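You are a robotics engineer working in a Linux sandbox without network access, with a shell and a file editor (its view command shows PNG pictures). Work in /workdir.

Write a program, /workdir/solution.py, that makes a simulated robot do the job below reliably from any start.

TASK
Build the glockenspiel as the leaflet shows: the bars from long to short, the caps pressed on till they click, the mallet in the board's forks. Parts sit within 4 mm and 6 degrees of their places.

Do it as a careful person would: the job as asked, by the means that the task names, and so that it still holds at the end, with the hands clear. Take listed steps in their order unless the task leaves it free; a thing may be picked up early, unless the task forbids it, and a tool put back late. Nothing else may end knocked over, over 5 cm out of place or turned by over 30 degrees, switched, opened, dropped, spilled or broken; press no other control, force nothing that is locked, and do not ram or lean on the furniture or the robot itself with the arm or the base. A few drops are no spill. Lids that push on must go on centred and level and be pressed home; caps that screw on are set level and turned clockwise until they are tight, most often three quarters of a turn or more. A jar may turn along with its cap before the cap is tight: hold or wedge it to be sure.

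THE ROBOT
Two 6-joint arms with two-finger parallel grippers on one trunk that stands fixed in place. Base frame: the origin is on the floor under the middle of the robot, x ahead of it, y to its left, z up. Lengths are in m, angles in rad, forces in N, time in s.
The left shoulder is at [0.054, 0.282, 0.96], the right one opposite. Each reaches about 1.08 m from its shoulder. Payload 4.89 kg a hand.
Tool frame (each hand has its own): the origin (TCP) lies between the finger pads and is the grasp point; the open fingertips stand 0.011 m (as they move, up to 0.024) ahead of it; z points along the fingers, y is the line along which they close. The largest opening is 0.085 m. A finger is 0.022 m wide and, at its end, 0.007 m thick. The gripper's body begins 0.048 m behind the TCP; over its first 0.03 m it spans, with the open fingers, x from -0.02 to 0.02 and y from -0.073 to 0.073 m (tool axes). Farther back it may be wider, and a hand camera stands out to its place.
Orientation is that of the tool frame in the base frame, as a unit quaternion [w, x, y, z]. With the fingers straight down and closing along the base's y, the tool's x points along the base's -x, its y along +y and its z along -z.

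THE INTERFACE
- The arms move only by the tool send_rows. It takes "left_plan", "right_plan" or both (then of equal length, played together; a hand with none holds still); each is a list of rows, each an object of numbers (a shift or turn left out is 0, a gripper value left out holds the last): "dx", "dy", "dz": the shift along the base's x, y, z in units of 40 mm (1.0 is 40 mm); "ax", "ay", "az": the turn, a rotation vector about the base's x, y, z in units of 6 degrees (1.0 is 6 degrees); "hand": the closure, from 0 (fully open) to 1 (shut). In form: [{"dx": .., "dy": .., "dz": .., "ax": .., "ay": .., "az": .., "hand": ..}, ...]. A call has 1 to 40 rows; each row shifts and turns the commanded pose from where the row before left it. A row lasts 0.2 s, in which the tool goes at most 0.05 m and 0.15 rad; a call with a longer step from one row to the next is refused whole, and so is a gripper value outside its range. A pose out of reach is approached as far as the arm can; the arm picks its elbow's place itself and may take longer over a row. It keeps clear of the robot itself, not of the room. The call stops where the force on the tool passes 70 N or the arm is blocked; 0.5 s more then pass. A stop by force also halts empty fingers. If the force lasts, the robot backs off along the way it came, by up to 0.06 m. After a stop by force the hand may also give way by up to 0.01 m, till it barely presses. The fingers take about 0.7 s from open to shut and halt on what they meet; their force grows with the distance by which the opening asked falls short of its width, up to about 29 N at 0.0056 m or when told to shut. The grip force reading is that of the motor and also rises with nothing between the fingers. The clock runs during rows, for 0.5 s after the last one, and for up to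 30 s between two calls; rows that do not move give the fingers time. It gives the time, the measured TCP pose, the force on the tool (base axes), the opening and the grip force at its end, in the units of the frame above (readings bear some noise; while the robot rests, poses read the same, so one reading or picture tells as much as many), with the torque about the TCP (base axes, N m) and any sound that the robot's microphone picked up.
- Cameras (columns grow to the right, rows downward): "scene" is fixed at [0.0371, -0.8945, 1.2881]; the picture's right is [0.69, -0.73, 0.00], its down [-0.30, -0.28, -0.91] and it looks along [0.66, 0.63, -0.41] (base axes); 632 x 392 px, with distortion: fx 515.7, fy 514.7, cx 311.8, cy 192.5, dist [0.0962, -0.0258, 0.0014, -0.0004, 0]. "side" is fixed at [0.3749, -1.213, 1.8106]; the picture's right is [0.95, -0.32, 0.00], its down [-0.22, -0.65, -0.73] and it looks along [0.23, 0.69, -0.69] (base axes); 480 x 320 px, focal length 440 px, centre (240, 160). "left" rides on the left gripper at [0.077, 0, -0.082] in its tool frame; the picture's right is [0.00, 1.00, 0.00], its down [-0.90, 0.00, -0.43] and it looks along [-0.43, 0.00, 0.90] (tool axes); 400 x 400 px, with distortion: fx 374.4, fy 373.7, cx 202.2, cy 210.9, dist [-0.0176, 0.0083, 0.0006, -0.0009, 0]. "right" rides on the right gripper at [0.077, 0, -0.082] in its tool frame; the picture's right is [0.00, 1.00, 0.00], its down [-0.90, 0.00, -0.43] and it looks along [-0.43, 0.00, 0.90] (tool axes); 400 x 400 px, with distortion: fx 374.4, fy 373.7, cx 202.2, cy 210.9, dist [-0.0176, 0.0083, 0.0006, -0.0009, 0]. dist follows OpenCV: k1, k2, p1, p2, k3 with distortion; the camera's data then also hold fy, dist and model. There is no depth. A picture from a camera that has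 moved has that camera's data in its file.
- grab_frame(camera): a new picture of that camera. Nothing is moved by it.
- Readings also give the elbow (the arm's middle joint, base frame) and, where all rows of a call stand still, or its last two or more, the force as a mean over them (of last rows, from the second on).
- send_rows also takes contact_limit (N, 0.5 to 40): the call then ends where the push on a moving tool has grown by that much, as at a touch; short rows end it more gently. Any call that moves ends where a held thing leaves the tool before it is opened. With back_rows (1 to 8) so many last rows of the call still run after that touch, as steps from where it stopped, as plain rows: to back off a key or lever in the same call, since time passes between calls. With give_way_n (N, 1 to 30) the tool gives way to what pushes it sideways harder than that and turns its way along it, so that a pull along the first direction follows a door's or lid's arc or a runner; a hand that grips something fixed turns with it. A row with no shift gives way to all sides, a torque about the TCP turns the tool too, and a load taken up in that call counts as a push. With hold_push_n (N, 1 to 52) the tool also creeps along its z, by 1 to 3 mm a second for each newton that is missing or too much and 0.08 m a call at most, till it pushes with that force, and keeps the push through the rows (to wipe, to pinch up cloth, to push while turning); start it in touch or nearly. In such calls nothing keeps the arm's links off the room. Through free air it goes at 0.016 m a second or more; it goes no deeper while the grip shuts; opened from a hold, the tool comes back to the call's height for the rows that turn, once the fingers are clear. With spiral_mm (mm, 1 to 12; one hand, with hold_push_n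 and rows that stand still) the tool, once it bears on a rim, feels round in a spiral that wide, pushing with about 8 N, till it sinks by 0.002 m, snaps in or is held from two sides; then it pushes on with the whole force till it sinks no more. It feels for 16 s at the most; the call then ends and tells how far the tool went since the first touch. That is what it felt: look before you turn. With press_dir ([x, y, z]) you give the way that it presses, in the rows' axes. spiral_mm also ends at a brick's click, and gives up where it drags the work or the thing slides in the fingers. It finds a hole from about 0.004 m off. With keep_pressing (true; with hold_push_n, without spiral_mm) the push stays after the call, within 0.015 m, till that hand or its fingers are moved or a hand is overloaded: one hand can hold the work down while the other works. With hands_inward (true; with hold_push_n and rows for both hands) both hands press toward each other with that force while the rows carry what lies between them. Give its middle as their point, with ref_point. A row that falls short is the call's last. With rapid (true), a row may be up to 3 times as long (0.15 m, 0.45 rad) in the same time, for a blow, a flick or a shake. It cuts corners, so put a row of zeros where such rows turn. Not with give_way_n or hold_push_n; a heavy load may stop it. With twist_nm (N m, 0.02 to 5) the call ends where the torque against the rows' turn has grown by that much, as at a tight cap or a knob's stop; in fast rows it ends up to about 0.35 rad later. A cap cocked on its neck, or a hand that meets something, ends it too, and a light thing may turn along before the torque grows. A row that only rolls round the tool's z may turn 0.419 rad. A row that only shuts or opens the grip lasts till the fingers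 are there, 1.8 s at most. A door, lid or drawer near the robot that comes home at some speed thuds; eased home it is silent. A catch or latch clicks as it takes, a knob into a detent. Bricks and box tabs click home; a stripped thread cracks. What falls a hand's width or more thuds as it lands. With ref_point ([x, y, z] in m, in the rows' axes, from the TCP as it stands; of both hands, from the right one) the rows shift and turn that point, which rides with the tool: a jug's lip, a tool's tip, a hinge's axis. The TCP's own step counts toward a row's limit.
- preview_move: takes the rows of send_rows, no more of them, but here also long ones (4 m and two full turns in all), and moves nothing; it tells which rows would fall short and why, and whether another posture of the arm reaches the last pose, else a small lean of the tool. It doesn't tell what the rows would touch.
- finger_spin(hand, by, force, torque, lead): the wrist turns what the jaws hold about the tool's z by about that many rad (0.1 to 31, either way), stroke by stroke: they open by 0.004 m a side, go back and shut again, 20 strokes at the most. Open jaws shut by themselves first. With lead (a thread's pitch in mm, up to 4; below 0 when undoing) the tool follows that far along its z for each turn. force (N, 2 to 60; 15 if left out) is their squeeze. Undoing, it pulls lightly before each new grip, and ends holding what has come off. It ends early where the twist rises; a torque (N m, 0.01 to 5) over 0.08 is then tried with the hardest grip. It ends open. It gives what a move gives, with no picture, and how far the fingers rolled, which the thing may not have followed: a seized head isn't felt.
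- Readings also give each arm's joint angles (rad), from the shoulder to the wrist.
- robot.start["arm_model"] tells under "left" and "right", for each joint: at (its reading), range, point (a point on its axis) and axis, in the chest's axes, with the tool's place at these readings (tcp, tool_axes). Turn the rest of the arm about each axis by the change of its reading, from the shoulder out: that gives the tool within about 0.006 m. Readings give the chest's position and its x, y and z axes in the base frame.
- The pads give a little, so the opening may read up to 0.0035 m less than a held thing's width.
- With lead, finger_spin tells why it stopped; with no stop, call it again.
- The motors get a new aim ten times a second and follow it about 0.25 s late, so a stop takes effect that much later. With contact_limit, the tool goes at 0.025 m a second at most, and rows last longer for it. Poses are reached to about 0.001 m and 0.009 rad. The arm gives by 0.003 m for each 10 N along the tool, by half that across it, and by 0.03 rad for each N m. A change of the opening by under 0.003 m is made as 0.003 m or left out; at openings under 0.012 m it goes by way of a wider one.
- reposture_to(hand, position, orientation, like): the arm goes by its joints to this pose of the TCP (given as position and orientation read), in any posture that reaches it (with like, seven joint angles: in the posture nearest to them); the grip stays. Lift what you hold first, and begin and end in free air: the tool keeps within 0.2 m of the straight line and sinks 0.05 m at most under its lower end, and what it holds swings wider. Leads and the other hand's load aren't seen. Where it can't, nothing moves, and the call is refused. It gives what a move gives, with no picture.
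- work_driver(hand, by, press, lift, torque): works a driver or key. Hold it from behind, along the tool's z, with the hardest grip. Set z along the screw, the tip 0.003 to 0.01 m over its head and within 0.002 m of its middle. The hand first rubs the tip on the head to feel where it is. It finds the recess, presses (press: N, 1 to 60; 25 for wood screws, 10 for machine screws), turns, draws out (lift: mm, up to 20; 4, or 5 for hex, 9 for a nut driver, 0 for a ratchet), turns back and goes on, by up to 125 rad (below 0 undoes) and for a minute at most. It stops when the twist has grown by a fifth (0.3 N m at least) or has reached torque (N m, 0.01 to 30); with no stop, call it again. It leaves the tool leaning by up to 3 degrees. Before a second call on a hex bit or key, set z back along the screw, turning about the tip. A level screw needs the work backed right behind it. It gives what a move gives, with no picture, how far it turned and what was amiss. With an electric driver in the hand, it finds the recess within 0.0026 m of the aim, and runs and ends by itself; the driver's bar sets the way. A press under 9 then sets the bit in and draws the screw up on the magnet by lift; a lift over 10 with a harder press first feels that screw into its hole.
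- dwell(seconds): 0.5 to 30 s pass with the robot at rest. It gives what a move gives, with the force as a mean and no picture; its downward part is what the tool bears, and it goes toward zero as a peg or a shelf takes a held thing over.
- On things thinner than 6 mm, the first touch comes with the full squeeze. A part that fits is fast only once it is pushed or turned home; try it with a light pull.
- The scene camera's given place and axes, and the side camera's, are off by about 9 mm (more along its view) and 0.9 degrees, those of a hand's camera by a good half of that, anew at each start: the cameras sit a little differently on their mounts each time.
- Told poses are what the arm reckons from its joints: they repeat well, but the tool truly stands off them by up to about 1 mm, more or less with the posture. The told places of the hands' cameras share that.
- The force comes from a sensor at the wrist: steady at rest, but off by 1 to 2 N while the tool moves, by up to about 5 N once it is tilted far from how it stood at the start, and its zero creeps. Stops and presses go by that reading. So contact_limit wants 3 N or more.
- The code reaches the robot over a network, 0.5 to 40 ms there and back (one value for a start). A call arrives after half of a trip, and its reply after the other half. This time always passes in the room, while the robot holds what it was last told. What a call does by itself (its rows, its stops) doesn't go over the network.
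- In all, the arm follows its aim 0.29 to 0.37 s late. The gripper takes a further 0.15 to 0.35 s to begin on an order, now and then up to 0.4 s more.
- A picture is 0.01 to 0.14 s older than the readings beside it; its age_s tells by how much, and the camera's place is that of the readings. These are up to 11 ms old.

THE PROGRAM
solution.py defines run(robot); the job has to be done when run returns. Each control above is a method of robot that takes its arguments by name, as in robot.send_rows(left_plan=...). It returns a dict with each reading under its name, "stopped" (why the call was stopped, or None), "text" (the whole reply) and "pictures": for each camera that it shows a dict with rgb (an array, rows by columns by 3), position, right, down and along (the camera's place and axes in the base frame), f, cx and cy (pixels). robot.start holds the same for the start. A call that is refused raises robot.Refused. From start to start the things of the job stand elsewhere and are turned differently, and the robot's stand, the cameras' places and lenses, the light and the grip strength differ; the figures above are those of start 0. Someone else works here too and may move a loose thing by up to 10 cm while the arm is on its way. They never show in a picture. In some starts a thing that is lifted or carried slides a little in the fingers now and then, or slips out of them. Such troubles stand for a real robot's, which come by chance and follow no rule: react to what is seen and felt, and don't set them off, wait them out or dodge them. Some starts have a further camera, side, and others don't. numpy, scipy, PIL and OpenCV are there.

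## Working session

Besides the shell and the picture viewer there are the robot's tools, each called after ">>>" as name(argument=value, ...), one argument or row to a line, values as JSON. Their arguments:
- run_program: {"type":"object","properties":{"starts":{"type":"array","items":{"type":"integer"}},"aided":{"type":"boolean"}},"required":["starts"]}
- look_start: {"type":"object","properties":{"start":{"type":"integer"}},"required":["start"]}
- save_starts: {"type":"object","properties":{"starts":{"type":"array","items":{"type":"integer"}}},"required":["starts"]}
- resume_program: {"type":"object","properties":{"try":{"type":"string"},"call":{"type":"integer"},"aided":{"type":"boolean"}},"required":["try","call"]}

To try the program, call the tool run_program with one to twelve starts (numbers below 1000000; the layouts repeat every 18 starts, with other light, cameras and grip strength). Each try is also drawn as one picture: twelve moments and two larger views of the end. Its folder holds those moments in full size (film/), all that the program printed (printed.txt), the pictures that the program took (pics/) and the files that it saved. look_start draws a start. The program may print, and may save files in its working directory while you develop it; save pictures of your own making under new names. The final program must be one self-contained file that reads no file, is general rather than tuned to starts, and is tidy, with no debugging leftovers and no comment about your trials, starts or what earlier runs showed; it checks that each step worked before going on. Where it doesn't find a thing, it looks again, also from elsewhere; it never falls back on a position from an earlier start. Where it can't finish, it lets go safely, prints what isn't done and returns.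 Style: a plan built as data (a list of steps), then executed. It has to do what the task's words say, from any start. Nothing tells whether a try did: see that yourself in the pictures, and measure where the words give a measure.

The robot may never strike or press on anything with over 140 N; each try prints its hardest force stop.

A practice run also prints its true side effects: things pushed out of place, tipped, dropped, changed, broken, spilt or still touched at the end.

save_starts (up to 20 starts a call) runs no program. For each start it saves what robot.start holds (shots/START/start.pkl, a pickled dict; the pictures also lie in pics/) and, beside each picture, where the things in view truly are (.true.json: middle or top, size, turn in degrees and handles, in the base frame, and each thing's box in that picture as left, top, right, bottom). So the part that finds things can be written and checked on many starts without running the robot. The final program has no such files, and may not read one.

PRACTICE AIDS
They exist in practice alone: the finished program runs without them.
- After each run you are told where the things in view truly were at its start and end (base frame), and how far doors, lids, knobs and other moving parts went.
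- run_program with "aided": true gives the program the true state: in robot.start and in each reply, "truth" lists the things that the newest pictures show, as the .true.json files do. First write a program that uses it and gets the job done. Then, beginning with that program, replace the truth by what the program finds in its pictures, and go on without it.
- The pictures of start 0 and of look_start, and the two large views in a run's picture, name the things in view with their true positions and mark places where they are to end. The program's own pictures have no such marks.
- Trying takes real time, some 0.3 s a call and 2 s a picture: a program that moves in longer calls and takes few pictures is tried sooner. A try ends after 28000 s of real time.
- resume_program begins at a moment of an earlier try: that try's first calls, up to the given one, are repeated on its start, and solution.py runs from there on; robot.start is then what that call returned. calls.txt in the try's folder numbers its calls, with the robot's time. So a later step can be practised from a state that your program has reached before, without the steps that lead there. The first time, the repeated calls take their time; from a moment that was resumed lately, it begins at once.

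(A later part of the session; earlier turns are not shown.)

>>> run_program(
  starts=[169,170,171,172,173,174,175,176,177,178,179,180],
)

```text
start 169: the program ran to its end; ended at 731 s after 452 calls; force stops 0; side effects: none; picture: runs/049_start169/film.png
truly, at the start (base frame, m): glockenspiel board middle [0.791, -0.004, 0.735], turned -91.0 degrees; red felted rail middle [0.736, -0.21, 0.739], turned 2.0 degrees; green felted rail middle [0.765, -0.262, 0.736], turned 0.0 degrees; red bar middle [0.678, 0.302, 0.734], turned -87.0 degrees; orange bar middle [0.856, 0.303, 0.734], turned -89.0 degrees; yellow bar middle [0.684, 0.192, 0.734], turned -87.0 degrees; green bar middle [0.853, 0.413, 0.734], turned -89.0 degrees; teal bar middle [0.857, 0.248, 0.734], turned -89.0 degrees; blue bar middle [0.675, 0.357, 0.734], turned -87.0 degrees; purple bar middle [0.854, 0.358, 0.734], turned -89.0 degrees; pink bar middle [0.681, 0.247, 0.734], turned -87.0 degrees; mallet middle [0.594, 0.025, 0.741], turned -95.0 degrees; pin cap middle [0.784, -0.342, 0.726], turned 5.0 degrees; pin cap middle [0.635, -0.348, 0.726], turned -167.0 degrees; pin cap middle [0.878, -0.314, 0.726], turned -30.0 degrees; pin cap middle [0.953, -0.25, 0.726], turned -89.0 degrees
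truly, at the end (base frame, m): glockenspiel board middle [0.793, -0.004, 0.735], turned -91.0 degrees; red felted rail middle [0.849, -0.005, 0.748], turned 86.0 degrees; green felted rail middle [0.773, -0.003, 0.745], turned 93.0 degrees; red bar middle [0.813, 0.109, 0.753], turned -91.0 degrees; orange bar middle [0.813, 0.076, 0.753], turned -91.0 degrees; yellow bar middle [0.812, 0.044, 0.753], turned -91.0 degrees; green bar middle [0.812, 0.012, 0.753], turned -91.0 degrees; teal bar middle [0.811, -0.02, 0.753], turned -91.0 degrees; blue bar middle [0.811, -0.052, 0.753], turned -91.0 degrees; purple bar middle [0.81, -0.084, 0.753], turned -91.0 degrees; pink bar middle [0.809, -0.116, 0.753], turned -91.0 degrees; mallet middle [0.698, -0.003, 0.746], turned -90.0 degrees; pin cap middle [0.843, -0.085, 0.763], turned 50.0 degrees; pin cap middle [0.841, -0.117, 0.763], turned -123.0 degrees; pin cap middle [0.848, -0.021, 0.763], turned 44.0 degrees; pin cap middle [0.85, 0.011, 0.763], turned -30.0 degrees

start 170: the program ran to its end; ended at 724 s after 482 calls; force stops 0; side effects: none; picture: runs/049_start170/film.png
truly, at the start (base frame, m): glockenspiel board middle [0.837, 0.064, 0.735], turned -88.0 degrees; red felted rail middle [0.796, -0.376, 0.739], turned -1.0 degrees; green felted rail middle [0.821, -0.261, 0.736], turned -4.0 degrees; red bar middle [0.706, 0.38, 0.734], turned -89.0 degrees; orange bar middle [0.918, 0.352, 0.734], turned -91.0 degrees; yellow bar middle [0.709, 0.271, 0.734], turned -89.0 degrees; green bar middle [0.92, 0.462, 0.734], turned -91.0 degrees; teal bar middle [0.916, 0.297, 0.734], turned -91.0 degrees; blue bar middle [0.705, 0.435, 0.734], turned -89.0 degrees; purple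 bar middle [0.919, 0.407, 0.734], turned -91.0 degrees; pink bar middle [0.708, 0.326, 0.734], turned -89.0 degrees; mallet middle [0.648, 0.04, 0.741], turned -84.0 degrees; pin cap middle [0.874, -0.174, 0.726], turned -97.0 degrees; pin cap middle [0.713, -0.17, 0.726], turned -50.0 degrees; pin cap middle [0.758, -0.171, 0.726], turned 31.0 degrees; pin cap middle [0.703, -0.135, 0.726], turned 85.0 degrees
truly, at the end (base frame, m): glockenspiel board middle [0.838, 0.064, 0.735], turned -88.0 degrees; red felted rail middle [0.894, 0.066, 0.748], turned 88.0 degrees; green felted rail middle [0.818, 0.064, 0.745], turned 95.0 degrees; red bar middle [0.853, 0.178, 0.753], turned -89.0 degrees; orange bar middle [0.854, 0.145, 0.753], turned -88.0 degrees; yellow bar middle [0.855, 0.114, 0.753], turned -88.0 degrees; green bar middle [0.856, 0.082, 0.753], turned -88.0 degrees; teal bar middle [0.857, 0.049, 0.753], turned -88.0 degrees; blue bar middle [0.857, 0.017, 0.753], turned -88.0 degrees; purple bar middle [0.858, -0.014, 0.753], turned -88.0 degrees; pink bar middle [0.859, -0.047, 0.753], turned -88.0 degrees; mallet middle [0.743, 0.062, 0.746], turned -89.0 degrees; pin cap middle [0.896, 0.146, 0.763], turned -110.0 degrees; pin cap middle [0.893, 0.05, 0.763], turned -76.0 degrees; pin cap middle [0.894, 0.082, 0.763], turned 3.0 degrees; pin cap middle [0.895, 0.114, 0.763], turned 58.0 degrees

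start 171: the program ran to its end; ended at 6662 s after 3497 calls; force stops 0; side effects: none; picture: runs/049_start171/film.png
truly, at the start (base frame, m): glockenspiel board middle [0.877, -0.016, 0.735], turned -175.0 degrees; red felted rail middle [0.861, -0.215, 0.739], turned -8.0 degrees; green felted rail middle [0.773, -0.334, 0.736], turned 172.0 degrees; red bar middle [0.716, 0.308, 0.734], turned -101.0 degrees; orange bar middle [0.948, 0.232, 0.734], turned -110.0 degrees; yellow bar middle [0.695, 0.2, 0.734], turned -101.0 degrees; green bar middle [0.985, 0.336, 0.734], turned -110.0 degrees; teal bar middle [0.929, 0.181, 0.734], turned -110.0 degrees; blue bar middle [0.727, 0.362, 0.734], turned -101.0 degrees; purple bar middle [0.966, 0.284, 0.734], turned -110.0 degrees; pink bar middle [0.705, 0.254, 0.734], turned -101.0 degrees; mallet middle [0.656, -0.082, 0.741], turned -79.0 degrees; pin cap middle [0.773, -0.453, 0.726], turned -102.0 degrees; pin cap middle [0.802, -0.492, 0.726], turned 155.0 degrees; pin cap middle [0.74, -0.477, 0.726], turned -15.0 degrees; pin cap middle [0.946, -0.416, 0.726], turned 98.0 degrees
truly, at the end (base frame, m): glockenspiel board middle [0.877, -0.017, 0.735], turned -175.0 degrees; red felted rail middle [0.883, -0.072, 0.748], turned 2.0 degrees; green felted rail middle [0.876, 0.003, 0.745], turned -172.0 degrees; red bar middle [0.99, -0.025, 0.753], turned -176.0 degrees; orange bar middle [0.959, -0.028, 0.753], turned -176.0 degrees; yellow bar middle [0.928, -0.03, 0.753], turned -175.0 degrees; green bar middle [0.895, -0.033, 0.753], turned -176.0 degrees; teal bar middle [0.863, -0.036, 0.753], turned -176.0 degrees; blue bar middle [0.831, -0.038, 0.753], turned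 -176.0 degrees; purple bar middle [0.8, -0.041, 0.753], turned -176.0 degrees; pink bar middle [0.767, -0.044, 0.753], turned -176.0 degrees; mallet middle [0.656, -0.082, 0.741], turned -79.0 degrees; pin cap middle [0.896, -0.088, 0.736], turned 2.0 degrees; pin cap middle [0.803, -0.074, 0.763], turned 174.0 degrees; pin cap middle [0.835, -0.073, 0.763], turned 1.0 degrees; pin cap middle [0.995, -0.069, 0.763], turned 123.0 degrees
Trying to fit the green bar's cap: it slipped out of the fingers.
Leaving a cap for later: the pink bar's cap is nowhere to be seen.
Trying to fit the blue bar's cap: it slipped out of the fingers.
Leaving a cap for later: the pink bar's cap is nowhere to be seen.
Trying to fit the pink bar's cap: the pink bar's cap is nowhere to be seen.
Leaving a cap for later: the pink bar's cap is nowhere to be seen.
Trying to fit the pink bar's cap: the pink bar's cap is nowhere to be seen.
Leaving a cap for later: the pink bar's cap is nowhere to be seen.
Trying to fit the pink bar's cap: the pink bar's cap is nowhere to be seen.
Leaving a cap for later: the pink bar's cap is nowhere to be seen.
Trying to fit the pink bar's cap: the pink bar's cap is nowhere to be seen.
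Leaving a cap for later: the pink bar's cap is nowhere to be seen.
Trying to fit the pink bar's cap: the pink bar's cap is nowhere to be seen.
Leaving a cap for later: the pink bar's cap is nowhere to be seen.
Trying to fit the pink bar's cap: the pink bar's cap is nowhere to be seen.
Leaving a cap for later: the pink bar's cap is nowhere to be seen.
Trying to fit the pink bar's cap: the pink bar's cap is nowhere to be seen.
Not done: fit the pink bar's cap; press the pink bar's cap home; fit the mallet; check the instrument

start 172: the program ran to its end; ended at 708 s after 465 calls; force stops 0; side effects: none; picture: runs/049_start172/film.png
truly, at the start (base frame, m): glockenspiel board middle [0.803, -0.112, 0.735], turned -92.0 degrees; red felted rail middle [0.78, -0.318, 0.739], turned 2.0 degrees; green felted rail middle [0.715, -0.392, 0.736], turned 3.0 degrees; red bar middle [0.668, 0.207, 0.734], turned -88.0 degrees; orange bar middle [0.879, 0.198, 0.734], turned -111.0 degrees; yellow bar middle [0.671, 0.097, 0.734], turned -88.0 degrees; green bar middle [0.919, 0.3, 0.734], turned -111.0 degrees; teal bar middle [0.859, 0.147, 0.734], turned -111.0 degrees; blue bar middle [0.666, 0.262, 0.734], turned -88.0 degrees; purple bar middle [0.899, 0.249, 0.734], turned -111.0 degrees; pink bar middle [0.669, 0.152, 0.734], turned -88.0 degrees; mallet middle [0.61, -0.083, 0.741], turned -91.0 degrees; pin cap middle [0.651, -0.23, 0.726], turned 166.0 degrees; pin cap middle [0.604, -0.236, 0.726], turned 96.0 degrees; pin cap middle [0.905, -0.389, 0.726], turned 164.0 degrees; pin cap middle [0.595, -0.299, 0.726], turned 177.0 degrees
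truly, at the end (base frame, m): glockenspiel board middle [0.805, -0.112, 0.735], turned -92.0 degrees; red felted rail middle [0.861, -0.113, 0.748], turned 85.0 degrees; green felted rail middle [0.785, -0.11, 0.745], turned 92.0 degrees; red bar middle [0.827, 0.0, 0.753], turned -92.0 degrees; orange bar middle [0.826, -0.032, 0.753], turned -92.0 degrees; yellow bar middle [0.825, -0.062, 0.753], turned -92.0 degrees; green bar middle [0.824, -0.095, 0.753], turned -92.0 degrees; teal bar middle [0.823, -0.128, 0.753], turned -92.0 degrees; blue bar middle [0.822, -0.159, 0.753], turned -92.0 degrees; purple bar middle [0.821, -0.192, 0.753], turned -92.0 degrees; pink bar middle [0.82, -0.224, 0.753], turned -92.0 degrees; mallet middle [0.711, -0.108, 0.746], turned -92.0 degrees; pin cap middle [0.871, -0.001, 0.763], turned 149.0 degrees; pin cap middle [0.868, -0.033, 0.763], turned 140.0 degrees; pin cap middle [0.865, -0.065, 0.763], turned -153.0 degrees; pin cap middle [0.859, -0.129, 0.763], turned -141.0 degrees

start 173: the program ran to its end; ended at 912 s after 584 calls; force stops 0; side effects: none; picture: runs/049_start173/film.png
truly, at the start (base frame, m): glockenspiel board middle [0.813, 0.015, 0.735], turned -86.0 degrees; red felted rail middle [0.84, -0.196, 0.739], turned 175.0 degrees; green felted rail middle [0.764, -0.283, 0.736], turned 176.0 degrees; red bar middle [0.674, 0.335, 0.734], turned -91.0 degrees; orange bar middle [0.879, 0.273, 0.734], turned -91.0 degrees; yellow bar middle [0.671, 0.225, 0.734], turned -91.0 degrees; green bar middle [0.881, 0.383, 0.734], turned -91.0 degrees; teal bar middle [0.878, 0.218, 0.734], turned -91.0 degrees; blue bar middle [0.675, 0.39, 0.734], turned -91.0 degrees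; purple bar middle [0.88, 0.328, 0.734], turned -91.0 degrees; pink bar middle [0.672, 0.28, 0.734], turned -91.0 degrees; mallet middle [0.623, 0.078, 0.741], turned -94.0 degrees; pin cap middle [0.697, -0.412, 0.726], turned -131.0 degrees; pin cap middle [0.626, -0.155, 0.726], turned 69.0 degrees; pin cap middle [0.877, -0.385, 0.726], turned -3.0 degrees; pin cap middle [0.633, -0.102, 0.726], turned 26.0 degrees
truly, at the end (base frame, m): glockenspiel board middle [0.815, 0.015, 0.735], turned -86.0 degrees; red felted rail middle [0.871, 0.019, 0.748], turned -90.0 degrees; green felted rail middle [0.795, 0.014, 0.745], turned -83.0 degrees; red bar middle [0.826, 0.129, 0.753], turned -86.0 degrees; orange bar middle [0.828, 0.096, 0.753], turned -86.0 degrees; yellow bar middle [0.831, 0.064, 0.753], turned -86.0 degrees; green bar middle [0.833, 0.033, 0.753], turned -86.0 degrees; teal bar middle [0.835, 0.0, 0.753], turned -86.0 degrees; blue bar middle [0.837, -0.032, 0.753], turned -86.0 degrees; purple bar middle [0.838, -0.064, 0.753], turned -86.0 degrees; pink bar middle [0.841, -0.096, 0.753], turned -86.0 degrees; mallet middle [0.719, 0.008, 0.746], turned -86.0 degrees; pin cap middle [0.871, -0.029, 0.763], turned -67.0 degrees; pin cap middle [0.87, 0.099, 0.763], turned 28.0 degrees; pin cap middle [0.871, 0.035, 0.763], turned 61.0 degrees; pin cap middle [0.87, 0.131, 0.763], turned 15.0 degrees
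Trying to fit the purple bar's cap: it slipped out of the fingers.
Trying to fit the pink bar's cap: it slipped out of the fingers.
Leaving a cap for later: it slipped out of the fingers.

start 174: the program ran to its end; ended at 810 s after 497 calls; force stops 0; side effects: none; picture: runs/049_start174/film.png
truly, at the start (base frame, m): glockenspiel board middle [0.809, -0.048, 0.735], turned 95.0 degrees; red felted rail middle [0.753, -0.268, 0.739], turned 2.0 degrees; green felted rail middle [0.738, -0.308, 0.736], turned 2.0 degrees; red bar middle [0.655, 0.279, 0.734], turned -79.0 degrees; orange bar middle [0.846, 0.213, 0.734], turned -84.0 degrees; yellow bar middle [0.676, 0.171, 0.734], turned -79.0 degrees; green bar middle [0.834, 0.322, 0.734], turned -84.0 degrees; teal bar middle [0.852, 0.158, 0.734], turned -84.0 degrees; blue bar middle [0.644, 0.333, 0.734], turned -79.0 degrees; purple bar middle [0.84, 0.268, 0.734], turned -84.0 degrees; pink bar middle [0.665, 0.225, 0.734], turned -79.0 degrees; mallet middle [0.589, 0.005, 0.741], turned -91.0 degrees; pin cap middle [0.918, -0.404, 0.726], turned 25.0 degrees; pin cap middle [0.767, -0.402, 0.726], turned -8.0 degrees; pin cap middle [0.651, -0.447, 0.726], turned 152.0 degrees; pin cap middle [0.774, -0.364, 0.726], turned -13.0 degrees
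truly, at the end (base frame, m): glockenspiel board middle [0.811, -0.048, 0.735], turned 95.0 degrees; red felted rail middle [0.756, -0.052, 0.748], turned 91.0 degrees; green felted rail middle [0.83, -0.046, 0.745], turned 98.0 degrees; red bar middle [0.802, -0.161, 0.753], turned -86.0 degrees; orange bar middle [0.8, -0.128, 0.753], turned -86.0 degrees; yellow bar middle [0.796, -0.097, 0.753], turned -86.0 degrees; green bar middle [0.794, -0.065, 0.753], turned -86.0 degrees; teal bar middle [0.791, -0.033, 0.753], turned -86.0 degrees; blue bar middle [0.788, -0.001, 0.753], turned -86.0 degrees; purple bar middle [0.786, 0.031, 0.753], turned -86.0 degrees; pink bar middle [0.783, 0.063, 0.753], turned -86.0 degrees; mallet middle [0.906, -0.039, 0.746], turned 95.0 degrees; pin cap middle [0.755, -0.004, 0.763], turned 121.0 degrees; pin cap middle [0.757, -0.1, 0.763], turned 57.0 degrees; pin cap middle [0.754, 0.028, 0.763], turned -114.0 degrees; pin cap middle [0.758, -0.132, 0.763], turned -3.0 degrees
Trying to fit the orange bar's cap: the orange bar's cap isn't in the hand.

start 175: the program ran to its end; ended at 794 s after 470 calls; force stops 0; side effects: none; picture: runs/049_start175/film.png
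truly, at the start (base frame, m): glockenspiel board middle [0.788, 0.07, 0.735], turned -88.0 degrees; red felted rail middle [0.744, -0.156, 0.739], turned -11.0 degrees; green felted rail middle [0.756, -0.222, 0.736], turned 2.0 degrees; red bar middle [0.694, 0.382, 0.734], turned -92.0 degrees; orange bar middle [0.877, 0.342, 0.734], turned -76.0 degrees; yellow bar middle [0.69, 0.272, 0.734], turned -92.0 degrees; green bar middle [0.849, 0.449, 0.734], turned -76.0 degrees; teal bar middle [0.89, 0.289, 0.734], turned -76.0 degrees; blue bar middle [0.696, 0.437, 0.734], turned -92.0 degrees; purple bar middle [0.863, 0.396, 0.734], turned -76.0 degrees; pink bar middle [0.692, 0.327, 0.734], turned -92.0 degrees; mallet middle [0.61, 0.091, 0.741], turned -85.0 degrees; pin cap middle [0.675, -0.337, 0.726], turned 132.0 degrees; pin cap middle [0.881, -0.262, 0.726], turned 97.0 degrees; pin cap middle [0.81, -0.269, 0.726], turned -25.0 degrees; pin cap middle [0.954, -0.037, 0.726], turned 163.0 degrees
truly, at the end (base frame, m): glockenspiel board middle [0.789, 0.07, 0.735], turned -88.0 degrees; red felted rail middle [0.846, 0.071, 0.748], turned -91.0 degrees; green felted rail middle [0.77, 0.069, 0.745], turned 95.0 degrees; red bar middle [0.805, 0.183, 0.753], turned -88.0 degrees; orange bar middle [0.806, 0.151, 0.753], turned -88.0 degrees; yellow bar middle [0.807, 0.118, 0.753], turned -89.0 degrees; green bar middle [0.808, 0.087, 0.753], turned -88.0 degrees; teal bar middle [0.809, 0.054, 0.753], turned -88.0 degrees; blue bar middle [0.81, 0.023, 0.753], turned -88.0 degrees; purple bar middle [0.811, -0.009, 0.753], turned -88.0 degrees; pink bar middle [0.812, -0.042, 0.753], turned -88.0 degrees; mallet middle [0.696, 0.066,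 0.746], turned -88.0 degrees; pin cap middle [0.845, 0.055, 0.763], turned 180.0 degrees; pin cap middle [0.848, 0.152, 0.763], turned 159.0 degrees; pin cap middle [0.847, 0.12, 0.763], turned 37.0 degrees; pin cap middle [0.849, 0.184, 0.763], turned -180.0 degrees

start 176: the program ran to its end; ended at 739 s after 460 calls; force stops 0; side effects: none; picture: runs/049_start176/film.png
truly, at the start (base frame, m): glockenspiel board middle [0.886, -0.045, 0.735], turned 85.0 degrees; red felted rail middle [0.843, -0.247, 0.739], turned 0.0 degrees; green felted rail middle [0.904, -0.294, 0.736], turned 3.0 degrees; red bar middle [0.765, 0.275, 0.734], turned -96.0 degrees; orange bar middle [0.971, 0.27, 0.734], turned -76.0 degrees; yellow bar middle [0.754, 0.165, 0.734], turned -96.0 degrees; green bar middle [0.945, 0.377, 0.734], turned -76.0 degrees; teal bar middle [0.983, 0.217, 0.734], turned -76.0 degrees; blue bar middle [0.771, 0.33, 0.734], turned -96.0 degrees; purple bar middle [0.958, 0.324, 0.734], turned -76.0 degrees; pink bar middle [0.76, 0.22, 0.734], turned -96.0 degrees; mallet middle [0.706, -0.037, 0.741], turned -89.0 degrees; pin cap middle [0.749, -0.463, 0.726], turned -164.0 degrees; pin cap middle [0.703, -0.387, 0.726], turned 53.0 degrees; pin cap middle [1.091, -0.394, 0.726], turned 91.0 degrees; pin cap middle [1.009, -0.446, 0.726], turned 72.0 degrees
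truly, at the end (base frame, m): glockenspiel board middle [0.888, -0.044, 0.735], turned 85.0 degrees; red felted rail middle [0.833, -0.039, 0.748], turned 82.0 degrees; green felted rail middle [0.907, -0.046, 0.745], turned 88.0 degrees; red bar middle [0.86, -0.154, 0.753], turned -95.0 degrees; orange bar middle [0.863, -0.122, 0.753], turned -95.0 degrees; yellow bar middle [0.865, -0.09, 0.753], turned -94.0 degrees; green bar middle [0.868, -0.058, 0.753], turned -95.0 degrees; teal bar middle [0.871, -0.026, 0.753], turned -95.0 degrees; blue bar middle [0.873, 0.005, 0.753], turned -95.0 degrees; purple bar middle [0.876, 0.038, 0.753], turned -95.0 degrees; pink bar middle [0.879, 0.069, 0.753], turned -95.0 degrees; mallet middle [0.983, -0.052, 0.746], turned 85.0 degrees; pin cap middle [0.844, 0.04, 0.763], turned -78.0 degrees; pin cap middle [0.835, -0.023, 0.763], turned 138.0 degrees; pin cap middle [0.84, 0.008, 0.763], turned 132.0 degrees; pin cap middle [0.849, 0.072, 0.763], turned 127.0 degrees

start 177: the program ran to its end; ended at 776 s after 504 calls; force stops 0; side effects: none; picture: runs/049_start177/film.png
truly, at the start (base frame, m): glockenspiel board middle [0.882, -0.096, 0.735], turned -105.0 degrees; red felted rail middle [0.805, -0.323, 0.739], turned -2.0 degrees; green felted rail middle [0.849, -0.373, 0.736], turned 2.0 degrees; red bar middle [0.73, 0.285, 0.734], turned -96.0 degrees; orange bar middle [0.908, 0.211, 0.734], turned -108.0 degrees; yellow bar middle [0.719, 0.175, 0.734], turned -96.0 degrees; green bar middle [0.943, 0.316, 0.734], turned -108.0 degrees; teal bar middle [0.891, 0.159, 0.734], turned -108.0 degrees; blue bar middle [0.735, 0.34, 0.734], turned -96.0 degrees; purple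 bar middle [0.926, 0.264, 0.734], turned -108.0 degrees; pink bar middle [0.725, 0.23, 0.734], turned -96.0 degrees; mallet middle [0.676, -0.18, 0.741], turned -98.0 degrees; pin cap middle [0.696, -0.417, 0.726], turned -54.0 degrees; pin cap middle [0.653, -0.375, 0.726], turned -25.0 degrees; pin cap middle [0.729, -0.471, 0.726], turned 100.0 degrees; pin cap middle [0.633, -0.318, 0.726], turned 139.0 degrees
truly, at the end (base frame, m): glockenspiel board middle [0.884, -0.096, 0.735], turned -105.0 degrees; red felted rail middle [0.938, -0.11, 0.748], turned 72.0 degrees; green felted rail middle [0.864, -0.09, 0.745], turned 78.0 degrees; red bar middle [0.931, 0.008, 0.753], turned -105.0 degrees; orange bar middle [0.923, -0.023, 0.753], turned -105.0 degrees; yellow bar middle [0.914, -0.054, 0.753], turned -105.0 degrees; green bar middle [0.906, -0.085, 0.753], turned -106.0 degrees; teal bar middle [0.898, -0.115, 0.753], turned -105.0 degrees; blue bar middle [0.889, -0.146, 0.753], turned -105.0 degrees; purple bar middle [0.881, -0.177, 0.753], turned -105.0 degrees; pink bar middle [0.872, -0.209, 0.753], turned -105.0 degrees; mallet middle [0.792, -0.07, 0.746], turned -105.0 degrees; pin cap middle [0.923, -0.156, 0.763], turned -10.0 degrees; pin cap middle [0.943, -0.095, 0.763], turned 33.0 degrees; pin cap middle [0.913, -0.186, 0.763], turned 145.0 degrees; pin cap middle [0.963, -0.034, 0.763], turned 156.0 degrees

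start 178: the program ran to its end; ended at 778 s after 518 calls; force stops 0; side effects: none; picture: runs/049_start178/film.png
truly, at the start (base frame, m): glockenspiel board middle [0.777, -0.079, 0.735], turned -91.0 degrees; red felted rail middle [0.766, -0.26, 0.739], turned 0.0 degrees; green felted rail middle [0.777, -0.297, 0.736], turned 0.0 degrees; red bar middle [0.666, 0.275, 0.734], turned -90.0 degrees; orange bar middle [0.869, 0.257, 0.734], turned -117.0 degrees; yellow bar middle [0.665, 0.165, 0.734], turned -90.0 degrees; green bar middle [0.918, 0.355, 0.734], turned -117.0 degrees; teal bar middle [0.844, 0.207, 0.734], turned -117.0 degrees; blue bar middle [0.667, 0.33, 0.734], turned -90.0 degrees; purple bar middle [0.893, 0.306, 0.734], turned -117.0 degrees; pink bar middle [0.666, 0.22, 0.734], turned -90.0 degrees; mallet middle [0.609, -0.029, 0.741], turned -84.0 degrees; pin cap middle [0.786, -0.355, 0.726], turned -26.0 degrees; pin cap middle [0.983, -0.326, 0.726], turned -72.0 degrees; pin cap middle [0.953, -0.086, 0.726], turned 126.0 degrees; pin cap middle [0.731, -0.433, 0.726], turned 84.0 degrees
truly, at the end (base frame, m): glockenspiel board middle [0.778, -0.078, 0.735], turned -91.0 degrees; red felted rail middle [0.834, -0.079, 0.748], turned 86.0 degrees; green felted rail middle [0.759, -0.077, 0.745], turned 92.0 degrees; red bar middle [0.799, 0.035, 0.753], turned -91.0 degrees; orange bar middle [0.798, 0.002, 0.753], turned -91.0 degrees; yellow bar middle [0.798, -0.03, 0.753], turned -91.0 degrees; green bar middle [0.798, -0.061, 0.753], turned -92.0 degrees; teal bar middle [0.797, -0.093, 0.753], turned -91.0 degrees; blue bar middle [0.796, -0.125, 0.753], turned -91.0 degrees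; purple bar middle [0.796, -0.158, 0.753], turned -91.0 degrees; pink bar middle [0.795, -0.19, 0.753], turned -91.0 degrees; mallet middle [0.684, -0.076, 0.746], turned -91.0 degrees; pin cap middle [0.838, -0.031, 0.763], turned 18.0 degrees; pin cap middle [0.835, -0.063, 0.763], turned -28.0 degrees; pin cap middle [0.843, 0.033, 0.763], turned 93.0 degrees; pin cap middle [0.828, -0.158, 0.763], turned 143.0 degrees
Trying to fit the teal bar's cap: it slipped out of the fingers.

start 179: the program ran to its end; ended at 706 s after 453 calls; force stops 0; side effects: none; picture: runs/049_start179/film.png
truly, at the start (base frame, m): glockenspiel board middle [0.66, 0.467, 0.735], turned -38.0 degrees; red felted rail middle [0.826, 0.32, 0.739], turned 47.0 degrees; green felted rail middle [0.831, 0.216, 0.736], turned 39.0 degrees; red bar middle [0.315, 0.621, 0.734], turned -46.0 degrees; orange bar middle [0.498, 0.72, 0.734], turned -51.0 degrees; yellow bar middle [0.391, 0.542, 0.734], turned -46.0 degrees; green bar middle [0.429, 0.806, 0.734], turned -51.0 degrees; teal bar middle [0.532, 0.677, 0.734], turned -51.0 degrees; blue bar middle [0.277, 0.661, 0.734], turned -46.0 degrees; purple bar middle [0.464, 0.763, 0.734], turned -51.0 degrees; pink bar middle [0.353, 0.582, 0.734], turned -46.0 degrees; mallet middle [0.524, 0.318, 0.741], turned -41.0 degrees; pin cap middle [0.718, 0.177, 0.726], turned -164.0 degrees; pin cap middle [0.676, 0.215, 0.726], turned 158.0 degrees; pin cap middle [0.943, 0.163, 0.726], turned -171.0 degrees; pin cap middle [0.83, 0.015, 0.726], turned 132.0 degrees
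truly, at the end (base frame, m): glockenspiel board middle [0.662, 0.467, 0.735], turned -38.0 degrees; red felted rail middle [0.697, 0.511, 0.748], turned -41.0 degrees; green felted rail middle [0.65, 0.451, 0.745], turned -35.0 degrees; red bar middle [0.585, 0.55, 0.753], turned -38.0 degrees; orange bar middle [0.61, 0.53, 0.753], turned -38.0 degrees; yellow bar middle [0.636, 0.51, 0.753], turned -38.0 degrees; green bar middle [0.661, 0.491, 0.753], turned -38.0 degrees; teal bar middle [0.686, 0.471, 0.753], turned -38.0 degrees; blue bar middle [0.711, 0.452, 0.753], turned -38.0 degrees; purple bar middle [0.737, 0.431, 0.753], turned -38.0 degrees; pink bar middle [0.762, 0.412, 0.753], turned -38.0 degrees; mallet middle [0.602, 0.392, 0.746], turned -38.0 degrees; pin cap middle [0.636, 0.563, 0.763], turned -171.0 degrees; pin cap middle [0.612, 0.584, 0.763], turned 166.0 degrees; pin cap middle [0.733, 0.479, 0.763], turned -179.0 degrees; pin cap middle [0.781, 0.437, 0.763], turned 124.0 degrees

start 180: the program ran to its end; ended at 783 s after 504 calls; force stops 0; side effects: none; picture: runs/049_start180/film.png
truly, at the start (base frame, m): glockenspiel board middle [0.827, -0.09, 0.735], turned -93.0 degrees; red felted rail middle [0.769, -0.329, 0.739], turned -178.0 degrees; green felted rail middle [0.881, -0.572, 0.736], turned -76.0 degrees; red bar middle [0.717, 0.245, 0.734], turned -98.0 degrees; orange bar middle [0.97, 0.206, 0.734], turned -90.0 degrees; yellow bar middle [0.701, 0.136, 0.734], turned -98.0 degrees; green bar middle [0.97, 0.316, 0.734], turned -90.0 degrees; teal bar middle [0.97, 0.151, 0.734], turned -90.0 degrees; blue bar middle [0.725, 0.299, 0.734], turned -98.0 degrees; purple bar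 middle [0.97, 0.261, 0.734], turned -90.0 degrees; pink bar middle [0.709, 0.19, 0.734], turned -98.0 degrees; mallet middle [0.662, -0.013, 0.741], turned -96.0 degrees; pin cap middle [0.677, -0.386, 0.726], turned -179.0 degrees; pin cap middle [0.758, -0.42, 0.726], turned -43.0 degrees; pin cap middle [0.813, -0.366, 0.726], turned -170.0 degrees; pin cap middle [0.723, -0.387, 0.726], turned 35.0 degrees
truly, at the end (base frame, m): glockenspiel board middle [0.828, -0.089, 0.735], turned -93.0 degrees; red felted rail middle [0.884, -0.092, 0.748], turned -97.0 degrees; green felted rail middle [0.808, -0.087, 0.745], turned 90.0 degrees; red bar middle [0.853, 0.022, 0.753], turned -93.0 degrees; orange bar middle [0.851, -0.01, 0.753], turned -93.0 degrees; yellow bar middle [0.849, -0.041, 0.753], turned -93.0 degrees; green bar middle [0.847, -0.074, 0.753], turned -93.0 degrees; teal bar middle [0.845, -0.105, 0.753], turned -93.0 degrees; blue bar middle [0.844, -0.137, 0.753], turned -93.0 degrees; purple bar middle [0.842, -0.168, 0.753], turned -93.0 degrees; pink bar middle [0.839, -0.201, 0.753], turned -93.0 degrees; mallet middle [0.733, -0.084, 0.746], turned -93.0 degrees; pin cap middle [0.875, -0.171, 0.763], turned -122.0 degrees; pin cap middle [0.879, -0.139, 0.763], turned 13.0 degrees; pin cap middle [0.893, -0.012, 0.763], turned -128.0 degrees; pin cap middle [0.89, -0.044, 0.763], turned 92.0 degrees
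Trying to fit the orange bar's cap: the fingers didn't shut on the orange bar's cap.
```

```bash
cd /workdir && ls runs | tail -15 && python3 margins.py 049 | tail -30 && wc -l src/*.py
```

```text
048_start222
048_start224
048_start226
049_start169
049_start170
049_start171
049_start172
049_start173
049_start174
049_start175
049_start176
049_start177
049_start178
049_start179
049_start180
calibrate            n24   0.91 178 #9  | 0.91 179 #9  | 0.95 170 #9  | 0.97 174 #20 
confirm bar          n96   0.95 171 #206 yellow | 0.95 171 #245 green | 0.95 171 #321 pink | 0.95 172 #210 blue
confirm cap          n101  0.86 175 #306 yellow | 0.86 177 #331 yellow | 0.95 179 #304 yellow | 0.96 175 #281 orange
confirm mallet       n11   0.86 179 #429 mallet | 0.92 176 #432 mallet | 1.00 169 #422 mallet | 1.00 170 #452 mallet
confirm rail         n24   0.90 174 #60 red | 0.93 170 #60 red | 0.93 171 #136 green | 0.94 172 #89 green
find_board           n12   0.98 174 #5  | 0.98 176 #5  | 1.00 169 #5  | 1.00 170 #5 
review bar           n88   0.97 179 #451 red | 0.98 169 #450 blue | 0.98 170 #480 red | 0.98 172 #463 blue
review bar 1-off     n127  0.29 178 #516 red a1 | 0.40 172 #463 yellow a1 | 0.41 169 #450 red a1 | 0.42 175 #468 blue a0
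review cap           n88   0.78 174 #495 purple | 0.84 175 #468 purple | 0.85 173 #582 purple | 0.91 174 #495 blue
review cap 1-off     n176  0.57 177 #502 pink a1 | 0.57 178 #516 red a1 | 0.57 178 #516 yellow a1 | 0.58 172 #463 blue a1
review mallet        n11   0.83 177 #502 mallet | 0.84 179 #451 mallet | 0.86 180 #502 mallet | 0.91 169 #450 mallet
review mallet 1-off  n20   0.51 179 #451 mallet a0 | 0.64 174 #495 mallet a5 | 0.65 169 #450 mallet a5 | 0.67 173 #582 mallet a0
seated bar           n96   0.93 177 #230 blue | 0.94 177 #207 teal | 0.95 170 #267 pink | 0.95 171 #184 red
seated bar 1-off     n155  0.55 172 #227 blue a2 | 0.56 172 #246 purple a2 | 0.60 172 #267 pink a2 | 0.61 177 #283 pink a2
seated cap           n97   0.28 171 #422 green | 0.30 171 #428 green | 0.79 175 #415 purple | 0.87 176 #378 blue
seated cap 1-off     n170  0.36 179 #361 teal a2 | 0.40 170 #445 pink a2 | 0.41 170 #305 orange a2 | 0.45 179 #341 green a2
seated mallet        n13   0.75 179 #445 mallet | 0.86 169 #444 mallet | 0.92 176 #452 mallet | 0.95 170 #474 mallet
seated mallet 1-off  n24   0.69 169 #438 mallet a4 | 0.69 179 #445 mallet a5 | 0.70 169 #444 mallet a5 | 0.74 170 #468 mallet a4
seated rail          n24   0.90 170 #88 red | 0.96 171 #134 red | 0.96 177 #77 red | 0.97 170 #109 green
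seated rail 1-off    n41   0.39 177 #97 green a2 | 0.44 177 #77 red a2 | 0.48 175 #100 green a2 | 0.56 171 #134 red a0
see_held bar         n403  0.90 179 #248 pink | 0.91 171 #160 red | 0.92 170 #140 orange | 0.92 170 #179 green
see_held cap         n305  0.54 171 #357 red | 0.57 170 #419 purple | 0.62 170 #296 orange | 0.62 170 #299 orange
see_held mallet      n48   0.00 179 #437 mallet | 0.25 179 #434 mallet | 0.25 179 #440 mallet | 0.50 179 #442 mallet
see_held rail        n116  0.84 170 #72 red | 0.85 170 #85 red | 0.85 171 #101 red | 0.87 170 #83 red
track                n769  0.60 171 #218/5 | 0.61 171 #227/5 | 0.67 171 #214/5 | 0.69 171 #223/5
   292 src/a_kit.py
   194 src/b_parts.py
   326 src/c_vision.py
   220 src/d_finding.py
   116 src/e_arms.py
   158 src/f_grasps.py
   160 src/f_turning.py
   444 src/g_bench.py
   372 src/h_build.py
  2282 total
```

```bash
cd /workdir && ls runs/049_start171 runs/049_start171/film && cat runs/049_start171/printed.txt | tail -30 && cat t111.py && cat t100.py
```

```text
runs/049_start171:
calls.txt
film
film.png
fits.pkl
log.txt
pics
printed.txt
rec.pkl
solution.py
states.pkl

runs/049_start171/film:
00_0s.png
01_126s.png
02_262s.png
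03_635s.png
04_1084s.png
05_1656s.png
06_2271s.png
07_3099s.png
08_3819s.png
09_4700s.png
10_5487s.png
11_6662s.png
Trying to fit the green bar's cap: it slipped out of the fingers.
Leaving a cap for later: the pink bar's cap is nowhere to be seen.
Trying to fit the blue bar's cap: it slipped out of the fingers.
Leaving a cap for later: the pink bar's cap is nowhere to be seen.
Trying to fit the pink bar's cap: the pink bar's cap is nowhere to be seen.
Leaving a cap for later: the pink bar's cap is nowhere to be seen.
Trying to fit the pink bar's cap: the pink bar's cap is nowhere to be seen.
Leaving a cap for later: the pink bar's cap is nowhere to be seen.
Trying to fit the pink bar's cap: the pink bar's cap is nowhere to be seen.
Leaving a cap for later: the pink bar's cap is nowhere to be seen.
Trying to fit the pink bar's cap: the pink bar's cap is nowhere to be seen.
Leaving a cap for later: the pink bar's cap is nowhere to be seen.
Trying to fit the pink bar's cap: the pink bar's cap is nowhere to be seen.
Leaving a cap for later: the pink bar's cap is nowhere to be seen.
Trying to fit the pink bar's cap: the pink bar's cap is nowhere to be seen.
Leaving a cap for later: the pink bar's cap is nowhere to be seen.
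Trying to fit the pink bar's cap: the pink bar's cap is nowhere to be seen.
Not done: fit the pink bar's cap; press the pink bar's cap home; fit the mallet; check the instrument
from t100 import *
ims=[]
for name,lo,hi,place in (('048_start224',412,421,(.801,-.029,.731)),('048_start226',356,400,(.705,-.38,.722)),('048_start226',495,510,(.705,-.38,.722))):
    R=Run(name); b=bench_at(R,lo)
    vs=near_views(R,b,lo,hi,np.array(place),4); print(name,[v.n for v in vs])
    ims+=[cv2.resize(v.picture['rgb'],(360,360)) for v in vs]+[np.zeros((9,9,3),np.uint8)]*(4-len(vs))
save(ims,4)
from retrack import *
def crop(v,place,half=75,sc=3):
    p=v.project(np.array(place)); im=np.pad(v.picture['rgb'],((200,200),(200,200),(0,0)))
    x,y=np.clip(p.astype(int),-100,500)+200
    return cv2.resize(im[y-half:y+half,x-half:x+half],None,fx=sc,fy=sc,interpolation=cv2.INTER_CUBIC)
def near_views(R,b,lo,hi,place,most=8):
    vs=[]
    for c in R.png:
        if lo<=c<=hi:
            side=list(R.rec[c-1][2]['pictures'])[0]
            if side=='scene': continue
            v=mkview(R.pic(c),b.arms[side=='right'].camera); v.n=c
            if np.all(np.abs(v.project(np.array(place))-v.middle)<170): vs.append(v)
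    vs.sort(key=lambda v:np.linalg.norm(v.eye-place)); return vs[:most]
if __name__=='__main__':
    ims=[]
    for name,lo,hi,place in (('044_start202',208,255,(.755,.074,.728)),('044_start202',262,372,(.645,-.485,.73)),('044_start207',276,320,None)):
        R=Run(name); b=bench_at(R,lo)
        if place is None:
            T=[t for n,k,r in R.rec[lo:hi] for t in r.get('truth') or [] if 'orange' in t['name']]; print(T[-1]); place=T[-1]['centre']
        else:
            T=[t for n,k,r in R.rec[lo:hi] for t in r.get('truth') or [] if 'yellow' in t['name']]; print(T[0],T[-1])
        vs=near_views(R,b,lo,hi,place,4); print([v.n for v in vs])
        ims+=[crop(v,place,110,1.6) for v in vs]+[np.zeros((9,9,3),np.uint8)]*(4-len(vs))
    save(ims,4)
```

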